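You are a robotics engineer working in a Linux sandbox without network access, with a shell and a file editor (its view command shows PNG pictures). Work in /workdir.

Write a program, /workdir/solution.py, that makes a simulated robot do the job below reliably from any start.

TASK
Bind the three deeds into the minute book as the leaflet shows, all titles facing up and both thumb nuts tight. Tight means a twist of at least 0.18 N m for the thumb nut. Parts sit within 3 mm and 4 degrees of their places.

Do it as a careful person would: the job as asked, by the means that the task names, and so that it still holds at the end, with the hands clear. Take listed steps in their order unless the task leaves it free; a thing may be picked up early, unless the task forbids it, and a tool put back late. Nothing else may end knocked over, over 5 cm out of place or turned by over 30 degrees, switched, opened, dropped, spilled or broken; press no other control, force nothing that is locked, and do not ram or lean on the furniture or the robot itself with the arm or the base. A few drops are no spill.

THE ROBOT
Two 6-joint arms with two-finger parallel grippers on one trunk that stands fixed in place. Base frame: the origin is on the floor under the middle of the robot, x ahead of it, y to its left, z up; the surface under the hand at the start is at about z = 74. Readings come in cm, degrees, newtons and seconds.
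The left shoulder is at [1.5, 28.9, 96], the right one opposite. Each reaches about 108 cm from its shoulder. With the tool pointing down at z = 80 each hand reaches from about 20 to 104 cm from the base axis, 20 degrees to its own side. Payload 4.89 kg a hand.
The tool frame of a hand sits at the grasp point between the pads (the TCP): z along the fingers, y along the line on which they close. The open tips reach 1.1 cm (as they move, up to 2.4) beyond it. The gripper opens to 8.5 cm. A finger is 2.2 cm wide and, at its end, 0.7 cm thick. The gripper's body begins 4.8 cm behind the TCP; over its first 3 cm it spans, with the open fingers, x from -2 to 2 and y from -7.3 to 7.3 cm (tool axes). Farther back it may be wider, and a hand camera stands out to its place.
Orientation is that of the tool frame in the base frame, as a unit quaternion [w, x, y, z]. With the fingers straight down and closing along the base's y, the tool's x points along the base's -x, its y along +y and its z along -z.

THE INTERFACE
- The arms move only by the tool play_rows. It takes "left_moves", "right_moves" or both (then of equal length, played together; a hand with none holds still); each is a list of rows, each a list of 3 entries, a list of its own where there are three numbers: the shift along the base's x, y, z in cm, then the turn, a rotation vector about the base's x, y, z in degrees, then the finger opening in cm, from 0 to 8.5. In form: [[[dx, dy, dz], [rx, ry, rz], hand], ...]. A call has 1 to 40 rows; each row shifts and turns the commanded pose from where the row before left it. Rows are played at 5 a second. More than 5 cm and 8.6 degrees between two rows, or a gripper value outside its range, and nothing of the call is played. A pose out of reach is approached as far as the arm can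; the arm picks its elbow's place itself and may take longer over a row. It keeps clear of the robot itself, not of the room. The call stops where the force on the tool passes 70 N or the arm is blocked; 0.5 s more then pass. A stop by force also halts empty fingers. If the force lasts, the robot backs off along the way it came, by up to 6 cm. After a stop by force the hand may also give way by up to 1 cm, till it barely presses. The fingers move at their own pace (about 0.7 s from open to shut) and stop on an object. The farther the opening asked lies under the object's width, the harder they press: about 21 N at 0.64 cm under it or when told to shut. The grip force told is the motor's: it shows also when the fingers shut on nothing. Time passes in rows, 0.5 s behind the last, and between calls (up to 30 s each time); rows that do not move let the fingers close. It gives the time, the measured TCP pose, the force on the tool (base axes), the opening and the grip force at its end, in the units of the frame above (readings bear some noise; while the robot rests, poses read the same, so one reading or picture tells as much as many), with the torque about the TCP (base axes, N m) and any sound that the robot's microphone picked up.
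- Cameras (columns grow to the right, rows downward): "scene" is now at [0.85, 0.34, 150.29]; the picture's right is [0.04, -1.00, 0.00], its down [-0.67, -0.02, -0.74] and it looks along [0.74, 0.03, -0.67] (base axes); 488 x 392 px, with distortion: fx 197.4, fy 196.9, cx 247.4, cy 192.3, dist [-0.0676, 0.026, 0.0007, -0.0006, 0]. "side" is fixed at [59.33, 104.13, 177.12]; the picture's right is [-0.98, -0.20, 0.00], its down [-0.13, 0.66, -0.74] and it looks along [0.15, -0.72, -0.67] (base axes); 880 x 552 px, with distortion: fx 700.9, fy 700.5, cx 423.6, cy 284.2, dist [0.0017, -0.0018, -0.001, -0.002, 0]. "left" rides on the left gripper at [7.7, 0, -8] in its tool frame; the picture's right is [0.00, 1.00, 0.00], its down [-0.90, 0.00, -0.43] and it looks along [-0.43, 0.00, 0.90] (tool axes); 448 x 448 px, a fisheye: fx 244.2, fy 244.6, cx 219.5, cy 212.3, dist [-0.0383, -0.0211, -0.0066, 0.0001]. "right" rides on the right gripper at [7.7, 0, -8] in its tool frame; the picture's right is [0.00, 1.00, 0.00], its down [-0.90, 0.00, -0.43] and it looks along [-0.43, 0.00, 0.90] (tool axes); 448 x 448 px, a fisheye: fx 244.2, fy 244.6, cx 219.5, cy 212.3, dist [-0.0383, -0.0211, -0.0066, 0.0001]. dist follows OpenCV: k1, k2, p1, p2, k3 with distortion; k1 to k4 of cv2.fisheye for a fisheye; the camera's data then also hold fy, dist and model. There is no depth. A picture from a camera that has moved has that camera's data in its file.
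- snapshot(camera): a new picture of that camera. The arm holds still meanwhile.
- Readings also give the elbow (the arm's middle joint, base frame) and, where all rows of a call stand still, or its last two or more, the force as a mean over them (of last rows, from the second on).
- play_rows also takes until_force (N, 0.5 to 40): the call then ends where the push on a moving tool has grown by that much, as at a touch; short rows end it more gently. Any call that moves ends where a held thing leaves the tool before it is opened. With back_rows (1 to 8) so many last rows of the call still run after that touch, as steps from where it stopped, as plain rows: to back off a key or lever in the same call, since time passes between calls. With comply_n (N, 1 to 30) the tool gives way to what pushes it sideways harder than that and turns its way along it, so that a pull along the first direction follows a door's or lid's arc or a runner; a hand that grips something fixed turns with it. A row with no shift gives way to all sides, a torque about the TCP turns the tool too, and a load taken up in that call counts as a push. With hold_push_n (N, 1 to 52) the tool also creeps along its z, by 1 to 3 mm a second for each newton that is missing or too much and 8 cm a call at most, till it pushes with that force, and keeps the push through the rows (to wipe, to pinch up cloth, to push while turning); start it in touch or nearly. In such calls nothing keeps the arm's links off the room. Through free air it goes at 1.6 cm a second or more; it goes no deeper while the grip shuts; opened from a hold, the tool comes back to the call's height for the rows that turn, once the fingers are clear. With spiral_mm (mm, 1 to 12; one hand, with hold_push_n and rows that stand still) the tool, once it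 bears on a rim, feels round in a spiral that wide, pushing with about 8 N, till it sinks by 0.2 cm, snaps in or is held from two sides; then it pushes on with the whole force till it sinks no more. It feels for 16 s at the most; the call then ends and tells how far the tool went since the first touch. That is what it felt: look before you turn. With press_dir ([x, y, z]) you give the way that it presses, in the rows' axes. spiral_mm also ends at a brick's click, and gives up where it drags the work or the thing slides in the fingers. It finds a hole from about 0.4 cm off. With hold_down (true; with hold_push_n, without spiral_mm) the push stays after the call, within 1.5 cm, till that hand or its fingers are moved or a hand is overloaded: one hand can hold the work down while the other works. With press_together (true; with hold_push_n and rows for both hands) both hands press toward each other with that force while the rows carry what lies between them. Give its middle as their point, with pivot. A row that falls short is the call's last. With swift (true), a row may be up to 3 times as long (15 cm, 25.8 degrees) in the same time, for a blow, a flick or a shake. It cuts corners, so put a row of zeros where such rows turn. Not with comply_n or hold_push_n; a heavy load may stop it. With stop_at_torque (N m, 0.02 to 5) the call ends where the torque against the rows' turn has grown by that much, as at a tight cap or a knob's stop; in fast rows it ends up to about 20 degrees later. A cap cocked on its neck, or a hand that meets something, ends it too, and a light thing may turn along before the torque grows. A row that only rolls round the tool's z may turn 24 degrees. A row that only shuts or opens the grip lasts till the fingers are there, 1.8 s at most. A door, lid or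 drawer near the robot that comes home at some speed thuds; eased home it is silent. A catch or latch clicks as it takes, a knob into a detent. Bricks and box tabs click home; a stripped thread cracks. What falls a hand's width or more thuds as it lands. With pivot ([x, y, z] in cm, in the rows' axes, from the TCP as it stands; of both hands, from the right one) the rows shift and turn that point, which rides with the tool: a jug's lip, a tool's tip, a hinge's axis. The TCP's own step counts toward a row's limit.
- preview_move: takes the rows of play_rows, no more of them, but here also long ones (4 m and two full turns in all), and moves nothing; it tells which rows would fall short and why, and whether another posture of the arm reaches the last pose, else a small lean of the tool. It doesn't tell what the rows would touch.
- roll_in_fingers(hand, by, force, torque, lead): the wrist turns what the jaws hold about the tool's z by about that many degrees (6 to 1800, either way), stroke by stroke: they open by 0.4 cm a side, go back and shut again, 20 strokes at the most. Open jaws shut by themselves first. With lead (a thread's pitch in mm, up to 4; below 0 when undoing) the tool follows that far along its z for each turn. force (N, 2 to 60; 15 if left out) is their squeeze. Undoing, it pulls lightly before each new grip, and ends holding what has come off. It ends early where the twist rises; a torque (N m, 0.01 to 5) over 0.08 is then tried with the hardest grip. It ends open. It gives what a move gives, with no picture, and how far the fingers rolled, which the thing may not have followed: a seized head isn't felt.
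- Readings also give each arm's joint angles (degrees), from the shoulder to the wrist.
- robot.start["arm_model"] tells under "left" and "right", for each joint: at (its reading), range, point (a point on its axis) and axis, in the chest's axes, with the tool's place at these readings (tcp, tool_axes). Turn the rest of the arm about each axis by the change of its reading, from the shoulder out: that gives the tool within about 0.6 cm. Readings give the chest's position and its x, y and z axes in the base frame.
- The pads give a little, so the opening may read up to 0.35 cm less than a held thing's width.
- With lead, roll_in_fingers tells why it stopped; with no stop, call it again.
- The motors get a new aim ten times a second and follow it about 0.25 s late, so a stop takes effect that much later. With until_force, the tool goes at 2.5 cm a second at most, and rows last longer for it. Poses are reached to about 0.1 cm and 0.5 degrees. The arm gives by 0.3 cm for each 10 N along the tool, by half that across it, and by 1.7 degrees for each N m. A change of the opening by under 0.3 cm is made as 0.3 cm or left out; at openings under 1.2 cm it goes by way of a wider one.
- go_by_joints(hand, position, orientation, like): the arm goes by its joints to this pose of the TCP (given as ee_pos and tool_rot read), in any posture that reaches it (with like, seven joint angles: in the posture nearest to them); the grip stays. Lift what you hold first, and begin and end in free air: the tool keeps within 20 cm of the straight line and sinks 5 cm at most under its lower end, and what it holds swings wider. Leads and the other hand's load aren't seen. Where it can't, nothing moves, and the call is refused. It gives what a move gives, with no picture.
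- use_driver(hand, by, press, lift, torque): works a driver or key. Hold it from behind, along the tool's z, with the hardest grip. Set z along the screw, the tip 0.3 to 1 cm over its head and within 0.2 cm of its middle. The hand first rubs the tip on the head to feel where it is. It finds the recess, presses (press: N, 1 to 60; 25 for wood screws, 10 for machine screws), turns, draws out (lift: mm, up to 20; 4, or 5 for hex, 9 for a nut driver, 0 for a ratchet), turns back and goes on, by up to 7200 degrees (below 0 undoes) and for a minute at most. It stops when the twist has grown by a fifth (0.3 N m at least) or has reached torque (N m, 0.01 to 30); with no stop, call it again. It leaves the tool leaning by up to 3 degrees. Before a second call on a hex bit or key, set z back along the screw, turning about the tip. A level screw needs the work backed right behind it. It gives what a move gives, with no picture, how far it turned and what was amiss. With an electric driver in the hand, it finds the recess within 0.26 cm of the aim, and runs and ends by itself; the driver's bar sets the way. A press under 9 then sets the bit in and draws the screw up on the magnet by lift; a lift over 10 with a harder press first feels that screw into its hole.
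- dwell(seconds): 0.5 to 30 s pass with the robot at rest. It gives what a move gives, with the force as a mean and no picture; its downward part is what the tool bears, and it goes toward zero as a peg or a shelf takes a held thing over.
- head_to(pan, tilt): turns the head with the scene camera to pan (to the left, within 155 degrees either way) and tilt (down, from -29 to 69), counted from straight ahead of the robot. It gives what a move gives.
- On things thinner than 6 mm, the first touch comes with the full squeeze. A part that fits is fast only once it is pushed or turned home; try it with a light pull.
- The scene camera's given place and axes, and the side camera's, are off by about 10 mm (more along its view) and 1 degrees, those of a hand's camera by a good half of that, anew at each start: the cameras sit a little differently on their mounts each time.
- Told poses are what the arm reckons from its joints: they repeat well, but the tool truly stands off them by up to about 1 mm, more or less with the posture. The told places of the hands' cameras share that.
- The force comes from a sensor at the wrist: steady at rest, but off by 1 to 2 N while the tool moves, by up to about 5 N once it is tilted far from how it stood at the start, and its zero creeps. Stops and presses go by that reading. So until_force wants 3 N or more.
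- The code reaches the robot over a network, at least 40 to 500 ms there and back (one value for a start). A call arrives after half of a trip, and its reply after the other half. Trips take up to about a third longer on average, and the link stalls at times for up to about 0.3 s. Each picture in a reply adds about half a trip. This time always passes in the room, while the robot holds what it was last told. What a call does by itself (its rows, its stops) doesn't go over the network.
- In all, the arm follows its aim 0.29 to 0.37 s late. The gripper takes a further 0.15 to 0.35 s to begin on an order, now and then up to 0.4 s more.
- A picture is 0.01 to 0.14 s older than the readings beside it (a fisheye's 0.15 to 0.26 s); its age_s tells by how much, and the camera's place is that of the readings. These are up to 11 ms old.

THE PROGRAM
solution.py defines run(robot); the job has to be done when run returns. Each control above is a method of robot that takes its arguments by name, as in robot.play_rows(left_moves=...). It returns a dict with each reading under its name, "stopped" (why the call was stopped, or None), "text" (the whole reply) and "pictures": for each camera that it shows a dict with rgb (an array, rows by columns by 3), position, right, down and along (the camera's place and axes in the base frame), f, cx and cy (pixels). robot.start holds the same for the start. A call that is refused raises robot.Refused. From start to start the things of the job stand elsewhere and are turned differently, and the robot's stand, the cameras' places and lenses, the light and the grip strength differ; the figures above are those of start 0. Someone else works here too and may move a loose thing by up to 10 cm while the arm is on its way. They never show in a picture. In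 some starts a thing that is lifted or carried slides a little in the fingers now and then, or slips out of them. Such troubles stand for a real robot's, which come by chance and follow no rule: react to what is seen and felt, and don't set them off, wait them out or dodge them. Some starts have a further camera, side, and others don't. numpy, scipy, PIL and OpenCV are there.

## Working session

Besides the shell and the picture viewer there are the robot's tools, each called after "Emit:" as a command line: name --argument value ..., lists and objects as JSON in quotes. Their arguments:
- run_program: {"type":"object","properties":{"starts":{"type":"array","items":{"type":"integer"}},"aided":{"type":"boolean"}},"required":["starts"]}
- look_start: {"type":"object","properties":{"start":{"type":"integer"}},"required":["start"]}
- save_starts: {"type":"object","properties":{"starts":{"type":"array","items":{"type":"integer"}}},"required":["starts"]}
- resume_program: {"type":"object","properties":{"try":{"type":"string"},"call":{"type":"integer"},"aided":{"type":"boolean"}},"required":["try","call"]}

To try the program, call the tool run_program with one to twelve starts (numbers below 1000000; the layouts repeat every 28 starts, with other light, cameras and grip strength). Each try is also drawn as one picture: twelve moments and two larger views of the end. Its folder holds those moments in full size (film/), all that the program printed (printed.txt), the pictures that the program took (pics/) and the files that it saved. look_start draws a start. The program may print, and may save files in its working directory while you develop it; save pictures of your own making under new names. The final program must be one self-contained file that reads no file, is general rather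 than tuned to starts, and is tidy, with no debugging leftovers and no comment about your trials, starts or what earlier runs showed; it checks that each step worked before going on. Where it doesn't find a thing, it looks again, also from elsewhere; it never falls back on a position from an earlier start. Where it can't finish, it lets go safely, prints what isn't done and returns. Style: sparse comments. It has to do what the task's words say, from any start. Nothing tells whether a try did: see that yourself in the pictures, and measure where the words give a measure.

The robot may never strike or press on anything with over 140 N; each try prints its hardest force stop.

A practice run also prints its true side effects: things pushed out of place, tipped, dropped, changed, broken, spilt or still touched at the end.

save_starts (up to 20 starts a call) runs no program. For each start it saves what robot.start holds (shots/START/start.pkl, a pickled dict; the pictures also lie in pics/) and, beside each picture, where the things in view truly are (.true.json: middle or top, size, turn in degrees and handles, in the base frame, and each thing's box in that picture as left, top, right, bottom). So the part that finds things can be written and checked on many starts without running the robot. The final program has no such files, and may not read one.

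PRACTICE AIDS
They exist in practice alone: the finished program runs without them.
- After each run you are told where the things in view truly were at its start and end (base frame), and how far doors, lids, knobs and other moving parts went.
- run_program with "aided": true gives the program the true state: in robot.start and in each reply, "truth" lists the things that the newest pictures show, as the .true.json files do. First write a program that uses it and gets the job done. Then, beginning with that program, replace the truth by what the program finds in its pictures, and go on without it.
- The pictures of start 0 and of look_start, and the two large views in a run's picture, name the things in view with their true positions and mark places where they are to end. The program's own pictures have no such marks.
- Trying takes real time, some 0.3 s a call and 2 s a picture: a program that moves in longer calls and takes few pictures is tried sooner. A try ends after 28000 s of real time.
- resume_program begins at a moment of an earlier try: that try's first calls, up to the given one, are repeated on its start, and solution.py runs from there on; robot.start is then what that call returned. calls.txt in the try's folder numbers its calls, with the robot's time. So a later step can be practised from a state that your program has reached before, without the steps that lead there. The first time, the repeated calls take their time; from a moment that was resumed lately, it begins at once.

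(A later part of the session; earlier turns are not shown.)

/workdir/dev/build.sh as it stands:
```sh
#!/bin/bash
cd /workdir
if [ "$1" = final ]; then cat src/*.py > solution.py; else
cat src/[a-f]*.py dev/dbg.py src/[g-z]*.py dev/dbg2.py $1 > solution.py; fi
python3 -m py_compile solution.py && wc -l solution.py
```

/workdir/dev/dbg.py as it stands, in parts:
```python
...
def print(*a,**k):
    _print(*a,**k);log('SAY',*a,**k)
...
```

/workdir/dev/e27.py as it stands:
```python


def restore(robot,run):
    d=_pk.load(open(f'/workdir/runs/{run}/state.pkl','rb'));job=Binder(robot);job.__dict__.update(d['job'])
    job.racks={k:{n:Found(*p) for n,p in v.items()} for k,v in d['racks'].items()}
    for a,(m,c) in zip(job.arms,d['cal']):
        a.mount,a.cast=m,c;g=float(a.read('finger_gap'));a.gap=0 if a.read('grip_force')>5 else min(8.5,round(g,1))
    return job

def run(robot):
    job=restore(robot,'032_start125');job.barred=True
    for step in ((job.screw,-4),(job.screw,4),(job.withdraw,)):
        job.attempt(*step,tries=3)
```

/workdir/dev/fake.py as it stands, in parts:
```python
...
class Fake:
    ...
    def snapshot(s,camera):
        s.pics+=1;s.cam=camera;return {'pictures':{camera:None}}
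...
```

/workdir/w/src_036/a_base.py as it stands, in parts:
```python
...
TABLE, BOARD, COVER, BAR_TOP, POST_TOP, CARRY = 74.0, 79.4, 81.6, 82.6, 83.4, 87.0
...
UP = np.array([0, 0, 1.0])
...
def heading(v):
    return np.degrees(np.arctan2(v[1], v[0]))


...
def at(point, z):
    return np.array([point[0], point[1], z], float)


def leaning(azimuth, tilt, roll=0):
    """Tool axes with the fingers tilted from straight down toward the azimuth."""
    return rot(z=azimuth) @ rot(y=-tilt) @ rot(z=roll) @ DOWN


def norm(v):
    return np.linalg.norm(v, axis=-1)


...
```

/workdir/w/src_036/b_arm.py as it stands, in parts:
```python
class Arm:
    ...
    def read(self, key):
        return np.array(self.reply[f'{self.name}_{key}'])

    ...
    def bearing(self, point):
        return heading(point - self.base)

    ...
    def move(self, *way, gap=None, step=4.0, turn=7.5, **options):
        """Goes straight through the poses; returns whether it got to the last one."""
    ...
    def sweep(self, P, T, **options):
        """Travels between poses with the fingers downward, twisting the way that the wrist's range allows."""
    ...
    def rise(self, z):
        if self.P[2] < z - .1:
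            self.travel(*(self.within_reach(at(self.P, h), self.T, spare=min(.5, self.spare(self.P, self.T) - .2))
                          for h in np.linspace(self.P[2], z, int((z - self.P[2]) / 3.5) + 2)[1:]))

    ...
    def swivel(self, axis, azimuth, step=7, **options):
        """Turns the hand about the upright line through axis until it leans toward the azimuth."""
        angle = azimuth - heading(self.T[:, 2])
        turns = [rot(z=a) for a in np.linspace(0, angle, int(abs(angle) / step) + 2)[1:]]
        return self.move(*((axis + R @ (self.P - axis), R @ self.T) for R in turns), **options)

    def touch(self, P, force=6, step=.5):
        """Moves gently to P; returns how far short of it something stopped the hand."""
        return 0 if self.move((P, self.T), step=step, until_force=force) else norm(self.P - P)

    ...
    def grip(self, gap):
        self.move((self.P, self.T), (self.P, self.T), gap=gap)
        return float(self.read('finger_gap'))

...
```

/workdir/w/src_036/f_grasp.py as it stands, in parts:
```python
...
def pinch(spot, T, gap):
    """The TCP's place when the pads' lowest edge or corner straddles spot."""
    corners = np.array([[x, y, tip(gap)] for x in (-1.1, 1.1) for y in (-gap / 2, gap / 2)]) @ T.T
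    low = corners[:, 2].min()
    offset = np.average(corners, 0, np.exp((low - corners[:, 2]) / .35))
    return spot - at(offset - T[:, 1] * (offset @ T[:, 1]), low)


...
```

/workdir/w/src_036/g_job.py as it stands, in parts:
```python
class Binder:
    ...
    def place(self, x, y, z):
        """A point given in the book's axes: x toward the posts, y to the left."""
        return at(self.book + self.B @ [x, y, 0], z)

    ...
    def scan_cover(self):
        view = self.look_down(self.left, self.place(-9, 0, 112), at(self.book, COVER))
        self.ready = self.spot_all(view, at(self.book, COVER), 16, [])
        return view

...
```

View /workdir/runs/037_start216/film.png

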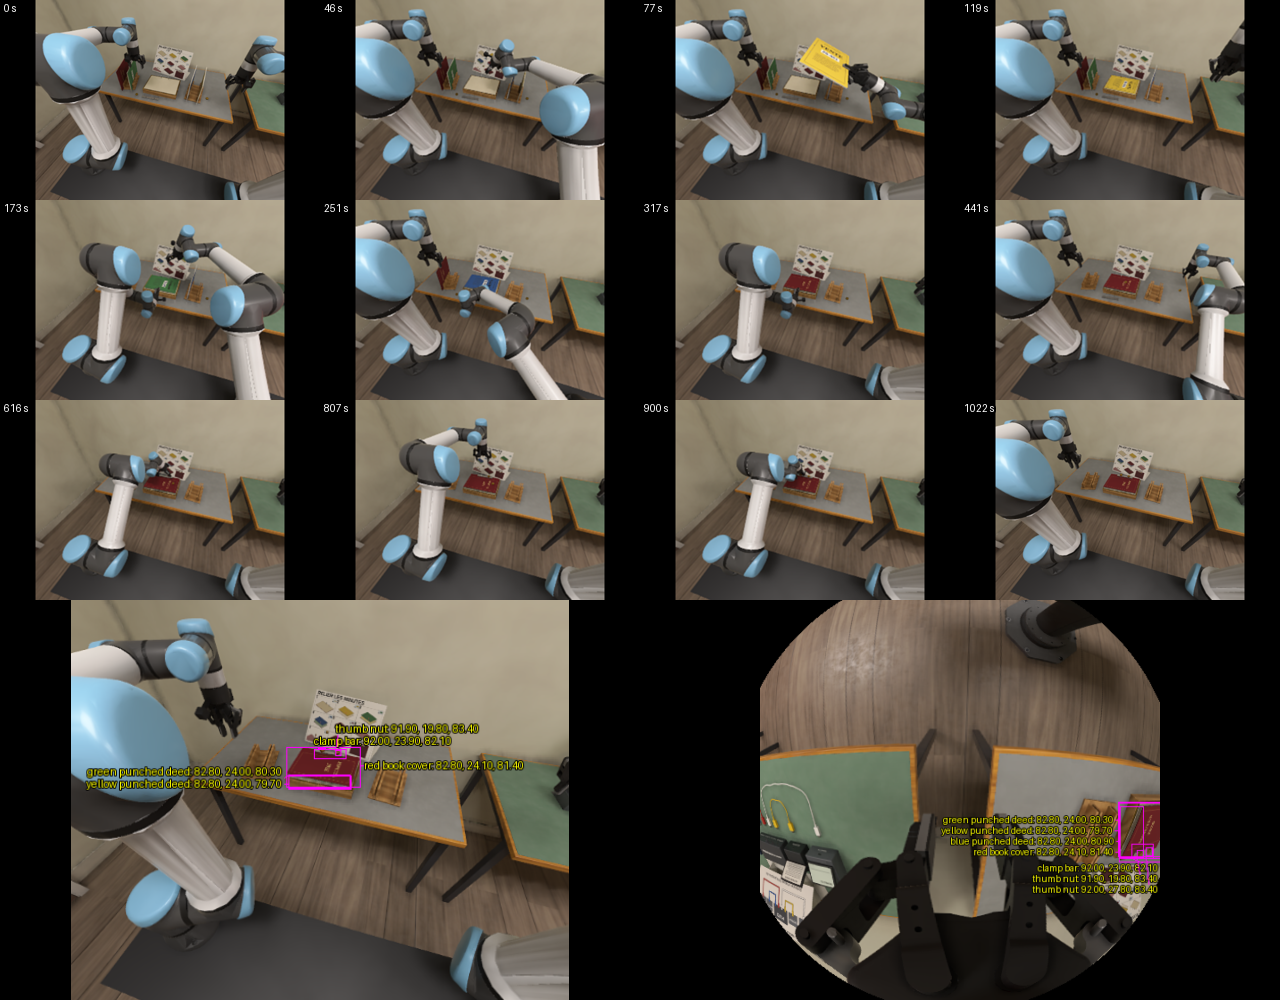

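```bash
cd /workdir && for r in 221 219; do echo == $r; sed -n '/STEP spin/,/WRUNG/p' runs/037_start$r/log.txt | cut -c1-210 | head -48; done; grep -il "crack" runs/037*/log.txt; grep -ih "sound\|heard\|microph" runs/037*/log.txt | sed 's/.*g [0-9.]* [0-9.]*//' | cut -c1-150 | sort | uniq -c | sort -rn | head
```

```text
== 221
STEP spin -27.69031283158304 25 t=598
  t=600 l [91.98 -3.14 85.38] dP [ 0.03 -0.01  0.02] dR [-0.2 -0.  -0. ] F [0.9, 0.7, 2.0] M [0.04, 0.23, -0.07] g 3.35 0.0
  t=646 l [91.89 -3.06 85.36] dP [0.03 0.03 0.  ] dR [-0.1 -0.1  0. ] F [0.8, 0.0, 1.7] M [0.14, 0.2, -0.02] g 3.35 0.1
  t=648 l [91.82 -3.49 85.38] dP [ 0.01 -0.02  0.02] dR [ 0.1  0.  -0.1] F [0.2, 0.5, 1.1] M [-0.03, 0.06, -0.03] g 3.35 0.1
  t=649 l [91.92 -3.48 85.39] dP [ 0.02 -0.03  0.03] dR [ 0.2  0.  -0.2] F [0.1, 0.4, 0.8] M [-0.03, 0.03, -0.01] g 3.35 0.1
  t=651 l [91.92 -3.42 85.36] dP [0.02 0.03 0.  ] dR [ 0.3 -0.1 -0.2] F [-0.4, 2.8, 0.7] M [0.04, 0.01, 0.03] g 2.48 31.3
  t=652 l [91.92 -3.42 85.36] dP [0.03 0.01 0.  ] dR [ 0.3 -0.1 -0.2] F [0.3, 0.8, 0.6] M [0.06, 0.01, 0.03] g 2.48 30.7
  t=657 l [92.2  -2.91 85.39] dP [ 0.03 -0.02  0.03] dR [-0.1  0.1 -0. ] F [-0.5, 0.1, 2.5] M [0.12, 0.04, 0.0] g 2.48 31.0
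  t=659 l [92.19 -2.91 85.39] dP [ 0.02 -0.02  0.03] dR [-0.1  0.1 -0. ] F [-0.2, 0.2, 1.8] M [0.15, 0.04, 0.0] g 3.35 0.1
STROKE [92.37 -3.32 83.4 ] 0.0 None
STEP spin -27.69031283158304 4 t=659
  t=661 l [91.95 -3.17 85.35] dP [ 0.01 -0.05 -0.01] dR [0. 0. 0.] F [0.2, 0.9, 1.6] M [0.0, 0.12, -0.06] g 3.35 0.1
  t=669 l [91.89 -3.03 85.4 ] dP [0.02 0.03 0.04] dR [ 0.1 -0.1 -0. ] F [0.5, 0.6, 1.9] M [0.05, 0.19, -0.07] g 3.35 0.1
  t=671 l [91.85 -3.45 85.38] dP [ 0.03 -0.01  0.02] dR [-0.2  0.1 -0.3] F [-0.1, 0.4, 1.0] M [-0.01, 0.04, -0.02] g 3.35 0.1
  t=672 l [91.93 -3.44 85.37] dP [ 0.01 -0.02  0.01] dR [-0.2  0.1 -0.3] F [-0.2, 0.5, 0.9] M [-0.01, 0.01, -0.02] g 3.35 0.2
  t=674 l [91.94 -3.39 85.37] dP [0.02 0.03 0.01] dR [-0.1  0.1  0.2] F [-1.9, 3.3, 1.8] M [0.05, 0.09, 0.0] g 2.48 30.8
  t=675 l [91.94 -3.39 85.37] dP [0.03 0.01 0.01] dR [-0.1  0.   0.2] F [-1.0, 1.5, 1.6] M [-0.02, 0.1, -0.03] g 2.48 31.4
  t=681 l [92.17 -2.91 85.38] dP [-0.02 -0.04  0.02] dR [-0.1  0.1  0.4] F [-0.4, -2.7, 2.5] M [0.14, 0.13, 0.13] g 2.48 30.8
  t=682 l [92.17 -2.81 85.36] dP [-0.02  0.06  0.  ] dR [-0.1  0.2  0.1] F [0.0, 0.0, 2.0] M [0.17, 0.08, 0.01] g 3.33 0.0
STROKE [92.33 -3.31 83.4 ] 0.12 None
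  t=686 l [91.93 -3.34 85.39] dP [0.05 0.04 0.03] dR [ 0.1  0.  -0.1] F [-0.2, 0.6, 0.8] M [-0.03, 0.01, -0.04] g 3.35 0.1
  t=687 l [91.93 -3.34 85.4 ] dP [0.05 0.07 0.04] dR [ 0.1  0.  -0.2] F [-0.2, 0.5, 0.5] M [-0.03, -0.02, -0.03] g 3.35 0.0
  t=688 l [91.92 -3.38 85.42] dP [0.04 0.03 0.06] dR [ 0.2  0.  -0.2] F [-1.3, 3.1, 1.0] M [-0.09, 0.01, -0.02] g 2.48 31.0
  t=690 l [91.91 -3.38 85.42] dP [0.03 0.01 0.06] dR [ 0.1 -0.1 -0.1] F [2.2, 0.5, 2.5] M [0.1, -0.02, 0.04] g 2.48 31.1
  t=696 l [92.18 -3.16 85.48] dP [ 0.03 -0.3   0.12] dR [-0.6 -0.  -0. ] F [2.9, -7.3, 3.4] M [0.04, 0.06, 0.09] g 2.48 30.9
  t=698 l [92.18 -3.17 85.48] dP [ 0.03 -0.31  0.12] dR [-0.6 -0.  -0. ] F [0.1, 0.0, 1.9] M [0.19, 0.08, 0.0] g 3.33 0.2
STROKE [92.25 -3.32 83.4 ] 0.09 None
STEP wring -27.69031283158304 t=698
  t=702 l [91.83 -3.31 85.45] dP [0.05 0.03 0.09] dR [ 0.1 -0.3 -0.1] F [0.3, 0.3, 0.7] M [-0.01, 0.04, -0.01] g 6.53 0.1
  t=703 l [91.82 -3.4  85.41] dP [0.02 0.02 0.05] dR [ 0.1 -0.3 -0.2] F [0.1, 0.5, 0.6] M [-0.03, 0.02, -0.03] g 6.53 0.1
  t=706 l [92.14 -3.15 85.48] dP [ 0.06 -0.25  0.12] dR [-0.8 -0.1 -0.1] F [6.7, -5.0, 2.6] M [0.01, 0.16, 0.0] g 2.48 30.8
  t=708 l [92.14 -3.15 85.48] dP [ 0.06 -0.25  0.12] dR [-0.9 -0.2 -0.3] F [0.1, 0.0, 1.8] M [0.17, 0.08, 0.0] g 3.33 0.1
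WRUNG None
STEP spin -23.203847041408938 25 t=769
  t=771 l [92.61  4.87 85.39] dP [0.05 0.   0.03] dR [ 0.1  0.1 -0.1] F [0.6, 0.5, 1.7] M [0.05, 0.18, -0.06] g 3.27 0.2
  t=817 l [92.48  4.93 85.39] dP [0.02 0.03 0.03] dR [-0.1  0.   0. ] F [1.3, 0.6, 1.7] M [0.05, 0.27, -0.09] g 3.27 0.0
  t=819 l [92.45  4.54 85.36] dP [ 0.01  0.03 -0.  ] dR [0.3 0.  0.3] F [-0.2, 0.5, 1.3] M [-0.05, 0.04, -0.02] g 3.27 0.0
  t=820 l [92.54  4.51 85.38] dP [ 0.   -0.03  0.02] dR [0.2 0.  0.1] F [0.0, 0.6, 0.9] M [-0.06, 0.02, -0.03] g 3.27 0.0
  t=822 l [92.54  4.54 85.38] dP [ 0.   -0.    0.02] dR [0.3 0.  0.1] F [-0.4, 2.3, 0.8] M [-0.07, 0.0, -0.06] g 2.48 30.8
  t=823 l [92.54  4.54 85.38] dP [ 0.   -0.    0.02] dR [0.3 0.  0.1] F [-0.4, 2.3, 1.0] M [-0.05, 0.01, -0.04] g 2.48 30.6
  t=828 l [92.8   5.14 85.36] dP [ 0.03  0.05 -0.  ] dR [ 0.1 -0.1 -0. ] F [0.2, 0.0, 2.0] M [0.16, 0.05, 0.04] g 2.48 30.9
  t=830 l [92.8   5.14 85.36] dP [ 0.03  0.05 -0.  ] dR [ 0.1 -0.1 -0. ] F [-0.2, 0.0, 1.7] M [0.14, 0.05, 0.02] g 3.33 0.1
STROKE [93.03  4.7  83.4 ] 0.02 None
STEP spin -23.203847041408938 4 t=830
  t=832 l [92.61  4.84 85.39] dP [0.03 0.01 0.03] dR [ 0.1  0.  -0. ] F [0.5, 0.5, 1.9] M [0.08, 0.18, -0.05] g 3.33 0.1
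  t=840 l [92.55  4.91 85.34] dP [ 0.04 -0.01 -0.02] dR [ 0.2 -0.  -0. ] F [0.6, 0.7, 2.0] M [0.05, 0.2, -0.07] g 3.33 0.0
  t=842 l [92.5   4.57 85.35] dP [ 0.01  0.03 -0.01] dR [-0.1  0.1 -0.1] F [0.1, 0.7, 0.5] M [-0.05, 0.0, -0.04] g 3.33 0.0
  t=844 l [92.6   4.57 85.39] dP [ 0.02 -0.    0.03] dR [-0.1  0.1 -0.1] F [-0.2, 0.8, 0.6] M [-0.07, -0.03, -0.06] g 3.33 0.0
== 219
STEP spin -18.172154215962706 25 t=599
  t=601 l [92.37 13.72 85.37] dP [0.   0.03 0.01] dR [-0.3  0.  -0.2] F [-0.4, -0.6, -2.0] M [0.02, -0.19, 0.06] g 3.35 0.1
  t=648 l [92.32 13.77 85.34] dP [ 0.03 -0.01 -0.02] dR [-0.2 -0.1  0. ] F [-0.9, -0.9, -1.9] M [0.08, -0.23, 0.12] g 3.35 0.1
  t=650 l [92.3  13.45 85.37] dP [0.   0.06 0.01] dR [ 0.1 -0.2 -0. ] F [-1.5, -2.1, -2.7] M [0.36, -0.35, 0.14] g 3.35 0.1
  t=651 l [92.4  13.44 85.37] dP [0.   0.01 0.01] dR [ 0.1 -0.2 -0.1] F [-2.0, -2.0, -2.4] M [0.31, -0.39, 0.11] g 3.35 0.0
  t=653 l [92.39 13.45 85.38] dP [-0.01  0.02  0.02] dR [ 0.1 -0.3 -0.1] F [-1.9, -1.4, -2.3] M [0.29, -0.36, 0.1] g 2.48 33.6
  t=654 l [92.39 13.45 85.38] dP [0.   0.   0.02] dR [ 0.1 -0.3 -0.1] F [-2.0, -1.5, -2.2] M [0.31, -0.37, 0.11] g 2.48 33.9
  t=660 l [92.6  14.03 85.32] dP [ 0.03  0.01 -0.04] dR [ 0.  -0.1  0.4] F [0.5, -0.2, 0.2] M [0.05, 0.08, 0.21] g 2.48 34.1
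  t=662 l [92.61 14.04 85.32] dP [ 0.04  0.02 -0.04] dR [-0.1 -0.  -0.2] F [0.6, -0.4, -0.2] M [-0.01, 0.04, -0.02] g 3.31 0.0
STROKE [92.85 13.64 83.4 ] 0.23 None
  t=665 l [92.41 13.39 85.36] dP [-0.02 -0.04 -0.  ] dR [-0.  -0.2 -0.1] F [-2.1, -2.2, -2.7] M [0.35, -0.4, 0.12] g 3.31 0.1
  t=666 l [92.41 13.43 85.34] dP [-0.01 -0.04 -0.02] dR [-0.  -0.2  0. ] F [-2.1, -1.9, -2.5] M [0.3, -0.4, 0.1] g 3.31 0.1
  t=668 l [92.43 13.48 85.4 ] dP [0.01 0.01 0.04] dR [-0.1 -0.2 -0.1] F [-1.3, -4.2, -2.5] M [0.16, -0.46, 0.07] g 2.48 33.8
  t=669 l [92.43 13.48 85.41] dP [0.01 0.   0.05] dR [-0.  -0.3  0. ] F [-0.8, -4.6, -2.4] M [0.52, -0.38, 0.21] g 2.48 33.8
  t=676 l [92.62 14.   85.3 ] dP [ 0.01 -0.04 -0.06] dR [-0.4  0.1  0.3] F [0.1, -2.2, 0.5] M [-0.02, 0.1, 0.09] g 2.48 33.7
  t=678 l [92.62 14.11 85.43] dP [0.01 0.07 0.07] dR [-0.4  0.1  0.3] F [0.7, 0.2, -0.6] M [-0.07, 0.06, -0.05] g 3.35 0.2
STROKE [92.84 13.64 83.4 ] 0.14 None
STEP wring -18.172154215962706 t=678
  t=682 l [92.4  13.47 85.33] dP [ 0.   -0.02 -0.03] dR [-0.2 -0.1 -0.1] F [-2.1, -1.8, -2.4] M [0.3, -0.4, 0.09] g 6.57 0.0
  t=683 l [92.4  13.47 85.34] dP [ 0.    0.   -0.02] dR [-0.3 -0.1 -0.2] F [-2.1, -1.6, -2.1] M [0.27, -0.38, 0.07] g 6.57 0.0
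  t=686 l [92.6  14.02 85.34] dP [ 0.01 -0.02 -0.02] dR [-0.3 -0.1  0. ] F [1.2, -0.8, -0.1] M [0.05, 0.07, -0.02] g 2.48 33.7
  t=687 l [92.62 14.1  85.4 ] dP [0.03 0.06 0.04] dR [-0.3 -0.1  0. ] F [1.1, -0.2, 0.1] M [0.0, 0.14, -0.04] g 3.35 0.2
WRUNG None
STEP spin -13.265896435696456 25 t=750
  t=752 l [92.47 21.68 85.32] dP [-0.03  0.02 -0.04] dR [-0.3  0.   0.2] F [-1.4, -1.0, -1.5] M [0.07, -0.26, 0.12] g 3.28 0.0
  t=799 l [92.35 21.71 85.36] dP [-0.05  0.02  0.  ] dR [-0.1 -0.   0. ] F [-0.4, -0.9, -1.2] M [0.11, -0.12, 0.09] g 3.28 0.0
  t=802 l [92.43 21.25 85.35] dP [-0.02 -0.05 -0.01] dR [0.  0.1 0. ] F [-2.3, -2.1, -2.9] M [0.36, -0.47, 0.09] g 3.28 0.1
  t=803 l [92.54 21.31 85.32] dP [ 0.   -0.04 -0.04] dR [0.  0.1 0. ] F [-1.8, -1.9, -2.9] M [0.33, -0.4, 0.1] g 3.28 0.1
  t=805 l [92.53 21.31 85.33] dP [-0.01 -0.04 -0.03] dR [0.1 0.1 0. ] F [-2.6, -1.7, -3.0] M [0.26, -0.48, 0.09] g 2.52 34.0
  t=806 l [92.53 21.31 85.33] dP [-0.02 -0.01 -0.03] dR [0.1 0.1 0. ] F [-2.1, -2.1, -2.4] M [0.54, -0.32, 0.19] g 2.52 33.6
  t=812 l [92.71 21.86 85.31] dP [ 0.02 -0.05 -0.05] dR [-0.2  0.2  0.4] F [0.1, 0.3, 0.5] M [0.01, 0.17, 0.11] g 2.48 34.1
  t=814 l [92.7  21.86 85.42] dP [ 0.01 -0.05  0.06] dR [-0.2  0.2  0.4] F [1.1, 0.6, 0.7] M [-0.03, 0.15, -0.09] g 3.35 0.1
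STROKE [92.96 21.53 83.4 ] 0.2 None
  t=817 l [92.55 21.38 85.36] dP [0.02 0.05 0.  ] dR [-0.1  0.1  0.2] F [-2.1, -2.8, -2.8] M [0.43, -0.43, 0.15] g 3.35 0.0
  t=819 l [92.55 21.36 85.38] dP [0.01 0.04 0.02] dR [-0.   0.1  0.1] F [-1.9, -2.4, -2.8] M [0.38, -0.4, 0.13] g 3.35 0.1
  t=820 l [92.53 21.29 85.41] dP [-0.01 -0.03  0.05] dR [0.2 0.1 0.3] F [-3.9, 0.1, -1.9] M [0.39, -0.29, 0.15] g 2.48 34.4
  t=822 l [92.53 21.29 85.4 ] dP [-0.02 -0.01  0.04] dR [0.2 0.1 0.3] F [-3.7, 0.3, -2.6] M [0.29, -0.44, 0.14] g 2.48 33.8
  t=828 l [92.7  21.83 85.33] dP [ 0.01 -0.05 -0.03] dR [-0.4  0.2  0.5] F [1.6, -1.0, 0.3] M [-0.05, 0.07, 0.09] g 2.48 34.0
  t=829 l [92.7  21.83 85.33] dP [ 0.01 -0.05 -0.03] dR [-0.4  0.2 -0. ] F [0.7, 0.3, -0.2] M [-0.05, 0.08, -0.04] g 3.35 0.1
STROKE [92.95 21.49 83.4 ] 0.13 None
STEP wring -13.265896435696456 t=829
  t=833 l [92.51 21.27 85.38] dP [-0.01 -0.03  0.02] dR [-0.1  0.2  0.1] F [-2.2, -2.3, -3.2] M [0.4, -0.45, 0.07] g 6.57 0.0
  t=834 l [92.51 21.25 85.38] dP [-0.02 -0.03  0.02] dR [0.1 0.1 0.1] F [-2.0, -2.0, -2.7] M [0.36, -0.4, 0.06] g 6.57 0.1
  t=837 l [92.7  21.82 85.34] dP [ 0.03 -0.05 -0.02] dR [-0.4  0.1  0.4] F [2.2, 0.0, 0.8] M [-0.09, 0.13, 0.04] g 2.48 34.1
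  t=839 l [92.7  21.82 85.35] dP [ 0.03 -0.05 -0.01] dR [-0.4  0.1  0.4] F [0.5, -0.6, 0.0] M [0.06, 0.06, 0.03] g 3.35 0.0
WRUNG None
```

```bash
cd /workdir && ls dev; for f in dev/e2[0-2].py; do echo "# $f"; sed -n '/def mz/,$p' $f | cut -c1-200; done; for r in 029 030 031; do echo == $r; grep -v "^  t=\|^cam" runs/${r}_start0/log.txt | cut -c1-200 | head -30; done; grep -n " 70[6-9]\.\| 71[0-3]\." runs/037_start221/calls.txt; grep -n " 68[5-9]\." runs/037_start219/calls.txt; tail -4 runs/037_start221/calls.txt
```

```text
build.sh
dbg.py
dbg2.py
e1.py
e10.py
e11.py
e12.py
e13.py
e14.py
e15.py
e16.py
e17.py
e18.py
e19.py
e2.py
e20.py
e21.py
e22.py
e23.py
e27.py
e3.py
e4.py
e5.py
e6.py
e7.py
e8.py
e9.py
fake.py
ik0.py
kin.py
lay.py
lib.py
lib0.py
lib1.py
lib2.py
lib3.py
lib4.py
lib5.py
lib6.py
mont.py
pre18.py
rect.py
smoke.py
t1.py
t10.py
t11.py
t12.py
t13.py
t14.py
t15.py
t16.py
t17.py
t18.py
t19.py
t2.py
t20.py
t21.py
t22.py
t23.py
t24.py
t25.py
t26.py
t28.py
t3.py
t4.py
t5.py
t6.py
t7.py
t8.py
t9.py
vis0.py
# dev/e20.py
    def mz(): return float(L.read('torque')[2])
    def state(): return L.read('finger_gap'),L.read('grip_force'),L.read('contact_force'),L.read('torque'),L.reply['stopped']
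    axis=job.clasp(axis,az+40);L.swivel(axis,-80,step=4);L.grip(3.3);print('plain',yaw())
    axis=job.clasp(axis,az-40);L.grip(3.3)
    def pose(a):
        T=leaning(az+a,35);return pinch(at(axis,BAR_TOP+.25),T,2.5),T
    def hit(name,gap,step,lead,swift):
        L.move(*[pose(a) for a in np.linspace(heading(L.T[:,1])-90-az,40,6)[1:]],gap=gap,turn=25,swift=True)
        P,T=L.P,L.T;rows=[]
        for k,a in enumerate(np.arange(40-step,-41,-step)):
            Q,U=pose(a);rows.append([np.round(Q-P,2).tolist(),[0,0,-step],gap if k<lead else 0]);P=P+np.round(Q-P,2);T=U
        L.reply=robot.play_rows(left_moves=rows,**({'swift':True} if swift else {}));L.P,L.T,L.gap=P,T,0
        if L.reply['stopped']: L.P,L.T=L.measured()
        st=state();L.grip(gap);print(name,yaw(),*st,'t=%.0f'%L.reply['time'])
    for k in range(3): hit('slowhit',3.3,8,2,False)
    for k in range(3): hit('slowhit wide',4.5,8,2,False)
    for k in range(3): hit('swifthit',3.3,20,1,True)
    for k in range(6): hit('swifthit wide',4.5,20,0,True)
    L.rise(90)
# dev/e21.py
    def mz(): return float(L.read('torque')[2])
    def state(): return L.read('finger_gap'),L.read('grip_force'),L.read('contact_force'),L.read('torque'),L.reply['stopped']
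    axis=job.clasp(axis,az+40);L.swivel(axis,-80,step=4);L.grip(3.3);print('plain',yaw())
    axis=job.clasp(axis,az-40);L.grip(3.3)
    def pose(a):
        T=leaning(az+a,35);return pinch(at(axis,BAR_TOP+.25),T,2.5),T
    def hit(name,gap,step,lead,swift):
        L.move(*[pose(a) for a in np.linspace(heading(L.T[:,1])-90-az,40,6)[1:]],gap=gap,turn=25,swift=True)
        P,T=L.P,L.T;rows=[]
        for k,a in enumerate(np.arange(40-step,-41,-step)):
            Q,U=pose(a);rows.append([np.round(Q-P,2).tolist(),[0,0,-step],gap if k<lead else 0]);P=P+np.round(Q-P,2);T=U
        L.reply=robot.play_rows(left_moves=rows,**({'swift':True} if swift else {}));L.P,L.T,L.gap=P,T,0
        if L.reply['stopped']: L.P,L.T=L.measured()
        st=state();L.grip(gap);print(name,yaw(),*st,'t=%.0f'%L.reply['time'])
    L.swivel(axis,80);L.grip(6);L.grip(0);L.swivel(axis,-80);L.grip(3.3);print('still from 6',yaw())
    for k in range(4): hit('slowhit 6',6,8,1,False)
    for k in range(4): hit('slowhit 8',8,8,0,False)
    L.grip(3.3);L.swivel(axis,80);base=[]
    for k in range(20): L.swivel(axis,-3,step=3.1);base.append(mz())
    axis=job.clasp(axis,az+40);got=[]
    for k in range(20): L.swivel(axis,-3,step=3.1);got.append(mz())
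    b=np.polyval(np.polyfit(range(20),base,2),range(20));print(np.array(base)-b);print(np.array(got)-b,yaw())
    L.grip(3.3)
    L.rise(90)
# dev/e22.py
    def mz(): return float(L.read('torque')[2])
    L.rise(90)
    post=job.place(9.3,4,POST_TOP);az=L.bearing(post);T=leaning(az+20,35)
    found=job.look_closer(L,NUT,job.staged(NUT),az+20)
    held=job.take(L,NUT,pinch(found.point+NUT.low*UP,T,2.5),T)-found.point
    L.sweep(at(post+held,CARRY+2),T)
    def rel(): return (L.measured()[0]-held-post).round(2)
    def hover(o):
        L.move((at(L.P,(post+held)[2]+.4),T));L.travel((post+held+[*o,.4],T));L.settle()
    for o in [(0,0),(.12,0),(.24,0),(-.12,0),(-.24,0),(0,.12),(0,.24),(0,-.12),(0,-.24)]:
        hover(o);a=rel();L.shift(-.8*UP,step=.3);print('place',o,a,rel(),L.read('contact_force'))
    for o in [(.3,0),(-.2,.25),(-.1,-.3),(0,0)]:
        hover(o);L.shift(-.5*UP,step=.3);t=L.reply['time']
        L.move((L.P,T),(L.P,T),hold_push_n=6,spiral_mm=5,press_dir=[0,0,-1]);L.P=L.measured()[0]
        print('spiral',o,rel(),L.read('contact_force'),'%.0fs'%(L.reply['time']-t),[l for l in L.reply['text'].split('\n') if not l.startswith(_SKIP)])
    for o in [(.25,0),(-.1,-.25)]:
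        hover(o);L.shift(-.75*UP,step=.3);c=L.P
        for k,d in enumerate(spiral(.13,.45)):
            L.move((c+d,T));print('  scrub',(d[:2]+o).round(2),rel(),L.read('contact_force'))
            if rel()[2]<-.13: break
    hover((0,0));L.shift(-.8*UP,step=.3);print('place',rel())
    hover((0,0));L.rise(90);L.look()
== 029
SAY plain -125.0
SAY slowhit -126.0 2.48 21.1 [ 0.9 -2.1 -0.1] [-0.17  0.17  0.05] None t=596
SAY slowhit -126.0 2.48 20.9 [ 0.7 -2.9 -0.9] [-0.15  0.07  0.13] None t=602
SAY slowhit -126.0 2.48 21.1 [-0.6 -1.8  0.3] [-0.12  0.17  0.06] None t=608
SAY slowhit wide -130.0 2.48 20.8 [ 0.  -3.7  0.7] [-0.16  0.21  0.05] None t=614
SAY slowhit wide -131.0 2.48 20.9 [-0.4 -3.6  0.6] [-0.2   0.16  0.03] None t=620
SAY slowhit wide -132.0 2.48 20.5 [-1.5 -3.1  0.4] [-0.16  0.27  0.02] None t=627
SAY swifthit -132.0 2.48 20.4 [ 1.9 -4.  -0.4] [-0.18  0.16  0.02] None t=632
SAY swifthit -132.0 2.48 21.3 [ 2.1 -4.8 -0.6] [-0.26  0.12  0.02] None t=638
SAY swifthit -132.0 2.48 20.6 [-0.1 -3.6 -0.5] [-0.11  0.24  0.02] None t=643
SAY swifthit wide -133.0 2.48 20.6 [ 0.2 -3.7 -0.7] [-0.14  0.28  0.03] None t=648
SAY swifthit wide -133.0 2.48 20.8 [ 0.5 -3.7 -1. ] [-0.17  0.13  0.07] None t=653
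SAY swifthit wide -133.0 2.48 20.9 [ 2.2 -3.6 -0.3] [-0.15  0.1   0.04] None t=659
SAY swifthit wide -133.0 2.48 21.0 [-0.9 -2.6 -0.3] [-0.1   0.21  0.08] None t=663
SAY swifthit wide -133.0 2.48 20.4 [ 2.8 -4.1  0. ] [-0.12  0.16  0.02] None t=669
SAY swifthit wide -133.0 2.48 20.4 [-2.  -1.  -0.5] [-0.12  0.31 -0.02] None t=675
== 030
SAY plain -125.0
SAY still from 6 -126.0
SAY slowhit 6 -126.0 2.48 20.9 [-0.7 -1.7 -0.4] [-0.15  0.06  0.11] None t=607
SAY slowhit 6 -127.0 2.48 20.5 [ 0.8 -2.8  0.1] [-0.12  0.19  0.03] None t=613
SAY slowhit 6 -129.0 2.48 20.2 [ 1.8 -4.6  1.2] [-0.17  0.06  0.07] None t=620
SAY slowhit 6 -131.0 2.48 20.4 [-1.8 -3.6  0.7] [-0.16  0.21  0.04] None t=627
SAY slowhit 8 -132.0 2.48 20.1 [-1.6 -3.7  1. ] [-0.11  0.12  0.02] None t=634
SAY slowhit 8 -132.0 2.48 20.8 [-1.1 -3.4  0.5] [-0.19  0.22  0.  ] None t=640
SAY slowhit 8 -133.0 2.48 21.1 [-0.1 -4.8  0.5] [-0.14  0.18  0.07] None t=647
SAY slowhit 8 -134.0 2.48 21.1 [-0.6 -3.7  0.5] [-0.15  0.17 -0.02] None t=654
SAY [ 0.02 -0.01 -0.04 -0.01 -0.02  0.01  0.07 -0.   -0.01 -0.01 -0.   -0.   -0.    0.03 -0.01 -0.03 -0.02  0.01  0.02 -0.  ]
SAY [ 0.19  0.23  0.16  0.2   0.17  0.15  0.17  0.09 -0.06  0.03  0.07  0.18  0.2   0.23  0.12  0.14  0.18  0.15  0.15  0.18] -135.0
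== 031
LOOK v000 left | yellow punched deed [86.5, 4.1, 79.7] y-95.0 t0.0 z[79.4, 80.0]; green punched deed [86.5, 4.1, 80.3] y-95.0 t0.0 z[80.0, 80.6]; blue punched deed [86.5, 4.0, 80.9] y-95.0 t0.0 z[80.6
FIND find_nut Found(point=([84.05, -6.85, 81.6 ]), yaw=0, score=np.float32(0.98509765)) 0.0s
FIND find_nut None 0.0s
FIND find_bar Found(point=([95.17,  3.59, 81.6 ]), yaw=(80.5), score=(0.1416489778400752)) 0.2s
LOOK v001 left | yellow punched deed [86.5, 4.1, 79.7] y-95.0 t0.0 z[79.4, 80.0]; green punched deed [86.5, 4.1, 80.3] y-95.0 t0.0 z[80.0, 80.6]; blue punched deed [86.5, 4.0, 80.9] y-95.0 t0.0 z[80.6
FIND find_nut Found(point=([84.25, -6.94, 81.6 ]), yaw=0, score=np.float32(0.99782586)) 0.0s
STEP take left thumb nut t=577
SAY place (0, 0) [-0.01 -0.01  0.46] [ 0.03  0.03 -0.05] [-0.2  0.6  4.9]
SAY place (0.12, 0) [0.15 0.03 0.4 ] [ 0.12  0.01 -0.06] [0.1 0.2 4.6]
SAY place (0.24, 0) [0.24 0.04 0.43] [0.25 0.04 0.03] [ 0.7 -0.4  5. ]
SAY place (-0.12, 0) [-0.11  0.03  0.44] [-0.13  0.04  0.19] [ 0.  -0.2  8.7]
SAY place (-0.24, 0) [-0.2   0.03  0.38] [-0.2   0.03  0.19] [0.1 0.3 8.8]
SAY place (0, 0.12) [0.03 0.13 0.39] [0.04 0.13 0.17] [-0.1  0.3  8.8]
SAY place (0, 0.24) [0.05 0.23 0.36] [0.02 0.25 0.18] [-0.2 -0.5  8.5]
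SAY place (0, -0.12) [-0.02 -0.17  0.44] [-0.01 -0.16  0.2 ] [ 0.6 -0.5  7.2]
SAY place (0, -0.24) [-0.01 -0.27  0.42] [ 0.01 -0.25  0.17] [0.5 0.  7.5]
SAY spiral (0.3, 0) [ 0.26  0.05 -0.  ] [ 1.2 -0.5  1.1] 4s ['the left tool went since the first touch: [-0.03, 0.01, -0.01]', 'stopped in row 2 (left hand): it sank and bears again, or is held from t
SAY spiral (-0.2, 0.25) [0.28 0.02 0.06] [ 2.6 -1.3  1. ] 8s ['the left tool went since the first touch: [0.42, -0.24, -0.11]', 'stopped in row 2 (left hand): it sank and bears again, or is held from 
293:293 706.5 s play_rows
294:294 708.5 s play_rows
295:295 709.8 s play_rows
296:296 712.7 s play_rows
297:297 713.0 s snapshot
262:262 685.8 s play_rows
263:263 687.4 s play_rows
264:264 688.9 s play_rows
356 880.7 s play_rows
357 882.1 s play_rows
358 884.0 s play_rows
359 888.1 s play_rows
```

```bash
cd /workdir && sed -n '1,/return job/p' dev/e27.py > dev/restore.py && cat > dev/audit.py <<'E'


def audit(job,y,full=True):
    L=job.left;robot=L.robot;post=job.place(9.3,y,POST_TOP);az=L.bearing(post)
    cams=['side','scene','left','right']
    def nut():
        def near(r): return [t for t in r.get('truth') or [] if t['name']=='thumb nut' and norm(np.array(t['centre'])-post)<2]
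        n=near(L.reply)
        for c in list(cams):
            if n: break
            try: n=near(robot.snapshot(camera=c))
            except robot.Refused: cams.remove(c);continue
            if n: cams.remove(c);cams.insert(0,c)
        return n[0] if n else None
    def mz(): return float(L.read('torque')[2])
    job.scan_cover();n0=nut();axis=at(n0['centre'],POST_TOP)
    def yaw():
        n=nut();return n and round(-((n['yaw']-n0['yaw']+180)%360-180))
    def clasp(a):
        T=leaning(az+a,35);L.swivel(axis,az+a,gap=3.3);L.move((pinch(at(axis,BAR_TOP+.25),T,2.5),T));L.grip(0)
    def now(): return heading(L.T[:,2])-az
    T=leaning(az,35);L.sweep(pinch(axis+3*UP,T,2.5),T,gap=3.5);L.touch(pinch(axis,T,2.5))
    out=[]
    for th in(.1,.06,.03):
        L.swivel(axis,az+40,gap=3.5);L.swivel(axis,az+20,step=1,stop_at_torque=th);out.append((th,round(40-now())))
    print('AUDIT',y,'free',out)
    out=[]
    for th in(.18,.24,.3):
        clasp(-40);L.swivel(axis,az-28,step=1,stop_at_torque=th);out.append((th,round(now()+40),yaw()));L.grip(3.3)
    print('AUDIT',y,'undo (th, hand, nut)',out)
    clasp(-40);L.swivel(axis,az+40,step=4);L.grip(3.3);print('undone',yaw())
    clasp(40);out=[]
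    for k in range(1,21):
        L.swivel(axis,az+40-4*k,step=4.1);out.append(mz())
    a=yaw();L.grip(3.3);L.swivel(axis,az+40);base=[]
    for k in range(1,21):
        L.swivel(axis,az+40-4*k,step=4.1);base.append(mz())
    b=np.polyval(np.polyfit(range(20),base,2),range(20));print('AUDIT',y,'steps of 4 ending at',a,np.array(out)-b)
    clasp(40);out=[];ys=[]
    for k in range(1,21):
        L.swivel(axis,az+40-4*k,step=4.1);out.append(mz())
        if k%4==0: ys.append(yaw())
    L.grip(3.3);print('AUDIT',y,'second',ys,np.array(out)-b)
    out=[]
    for th in(.18,.22,.26,.3,.35):
        clasp(40);L.swivel(axis,az+20,step=2,stop_at_torque=th);out.append((th,round(40-now()),yaw()));L.grip(3.3)
    print('AUDIT',y,'stall (th, hand, nut)',out)
    L.rise(CARRY+2.5)
E
cat > dev/e28.py <<'E'

def run(robot):
    job=restore(robot,'037_start221');job.barred=True
    audit(job,-4);audit(job,4)
E
cat dev/restore.py dev/audit.py dev/e28.py > /tmp/e.py; dev/build.sh /tmp/e.py
```

```text
1253 solution.py
```

Emit:
resume_program --try "037_start221" --call 359 --aided true

```text
start 221: the program ran to its end; ended at 1291 s after 250 calls; force stops 0; side effects: none; picture: runs/038_start221/film.png
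truly, at the start (base frame, cm): yellow punched deed middle [84.5, -37.2, 85.5], turned 17.0 degrees; green punched deed middle [85.6, 30.5, 85.5], turned 164.0 degrees; blue punched deed middle [81.9, -28.5, 85.5], turned 17.0 degrees; red book cover middle [88.0, 39.1, 86.0], turned 164.0 degrees; clamp bar middle [66.3, 17.6, 74.5], turned 102.0 degrees; thumb nut middle [79.2, 22.7, 74.8], turned -27.0 degrees; thumb nut middle [80.5, -17.4, 74.8], turned -160.0 degrees; deed holder middle [83.2, -32.9, 77.0], turned -73.0 degrees
truly, at the end (base frame, cm): yellow punched deed middle [83.4, 1.7, 79.7], turned -96.0 degrees; green punched deed middle [83.4, 1.6, 80.3], turned -96.0 degrees; blue punched deed middle [83.5, 1.5, 80.9], turned -96.0 degrees; red book cover middle [83.5, 1.6, 81.4], turned -96.0 degrees; clamp bar middle [92.6, 0.7, 82.1], turned 84.0 degrees; thumb nut middle [93.0, 4.6, 83.4], turned -142.0 degrees; thumb nut middle [92.2, -3.4, 83.4], turned 167.0 degrees; back board middle [83.4, 1.5, 81.2], turned -96.0 degrees; leaflet middle [115.5, 6.0, 87.3], turned -81.0 degrees; deed holder middle [86.8, 34.9, 77.0], turned -105.0 degrees; deed holder middle [83.2, -32.9, 77.0], turned -74.0 degrees
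AUDIT -4 free [(0.1, 20), (0.06, 20), (0.03, 20)]
AUDIT -4 undo (th, hand, nut) [(0.18, 0, -2), (0.24, 12, -13), (0.3, 12, -25)]
undone -104
AUDIT -4 steps of 4 ending at -23 [0.06 0.05 0.04 0.08 0.04 0.07 0.04 0.02 0.07 0.06 0.02 0.06 0.03 0.05 0.03 0.04 0.04 0.04 0.03 0.07]
AUDIT -4 second [-8, -5, 1, 4, 4] [0.01 0.04 0.08 0.13 0.09 0.15 0.11 0.13 0.16 0.23 0.17 0.26 0.31 0.27 0.25 0.27 0.24 0.1  0.08 0.11]
AUDIT -4 stall (th, hand, nut) [(0.18, 1, 5), (0.22, -1, 5), (0.26, 20, 6), (0.3, 2, 7), (0.35, 20, 7)]
AUDIT 4 free [(0.1, 20), (0.06, 20), (0.03, 8)]
AUDIT 4 undo (th, hand, nut) [(0.18, 1, 0), (0.24, 2, 0), (0.3, 12, -1)]
undone -77
AUDIT 4 steps of 4 ending at -8 [0.04 0.03 0.01 0.03 0.06 0.04 0.06 0.04 0.06 0.04 0.06 0.05 0.05 0.06 0.06 0.1  0.16 0.15 0.15 0.18]
AUDIT 4 second [-2, -1, -1, 0, 0] [0.22 0.29 0.25 0.27 0.2  0.09 0.1  0.09 0.04 0.19 0.28 0.24 0.26 0.23 0.28 0.31 0.17 0.07 0.12 0.18]
AUDIT 4 stall (th, hand, nut) [(0.18, 1, 0), (0.22, 5, 0), (0.26, 5, 1), (0.3, 20, 1), (0.35, 20, 2)]
```

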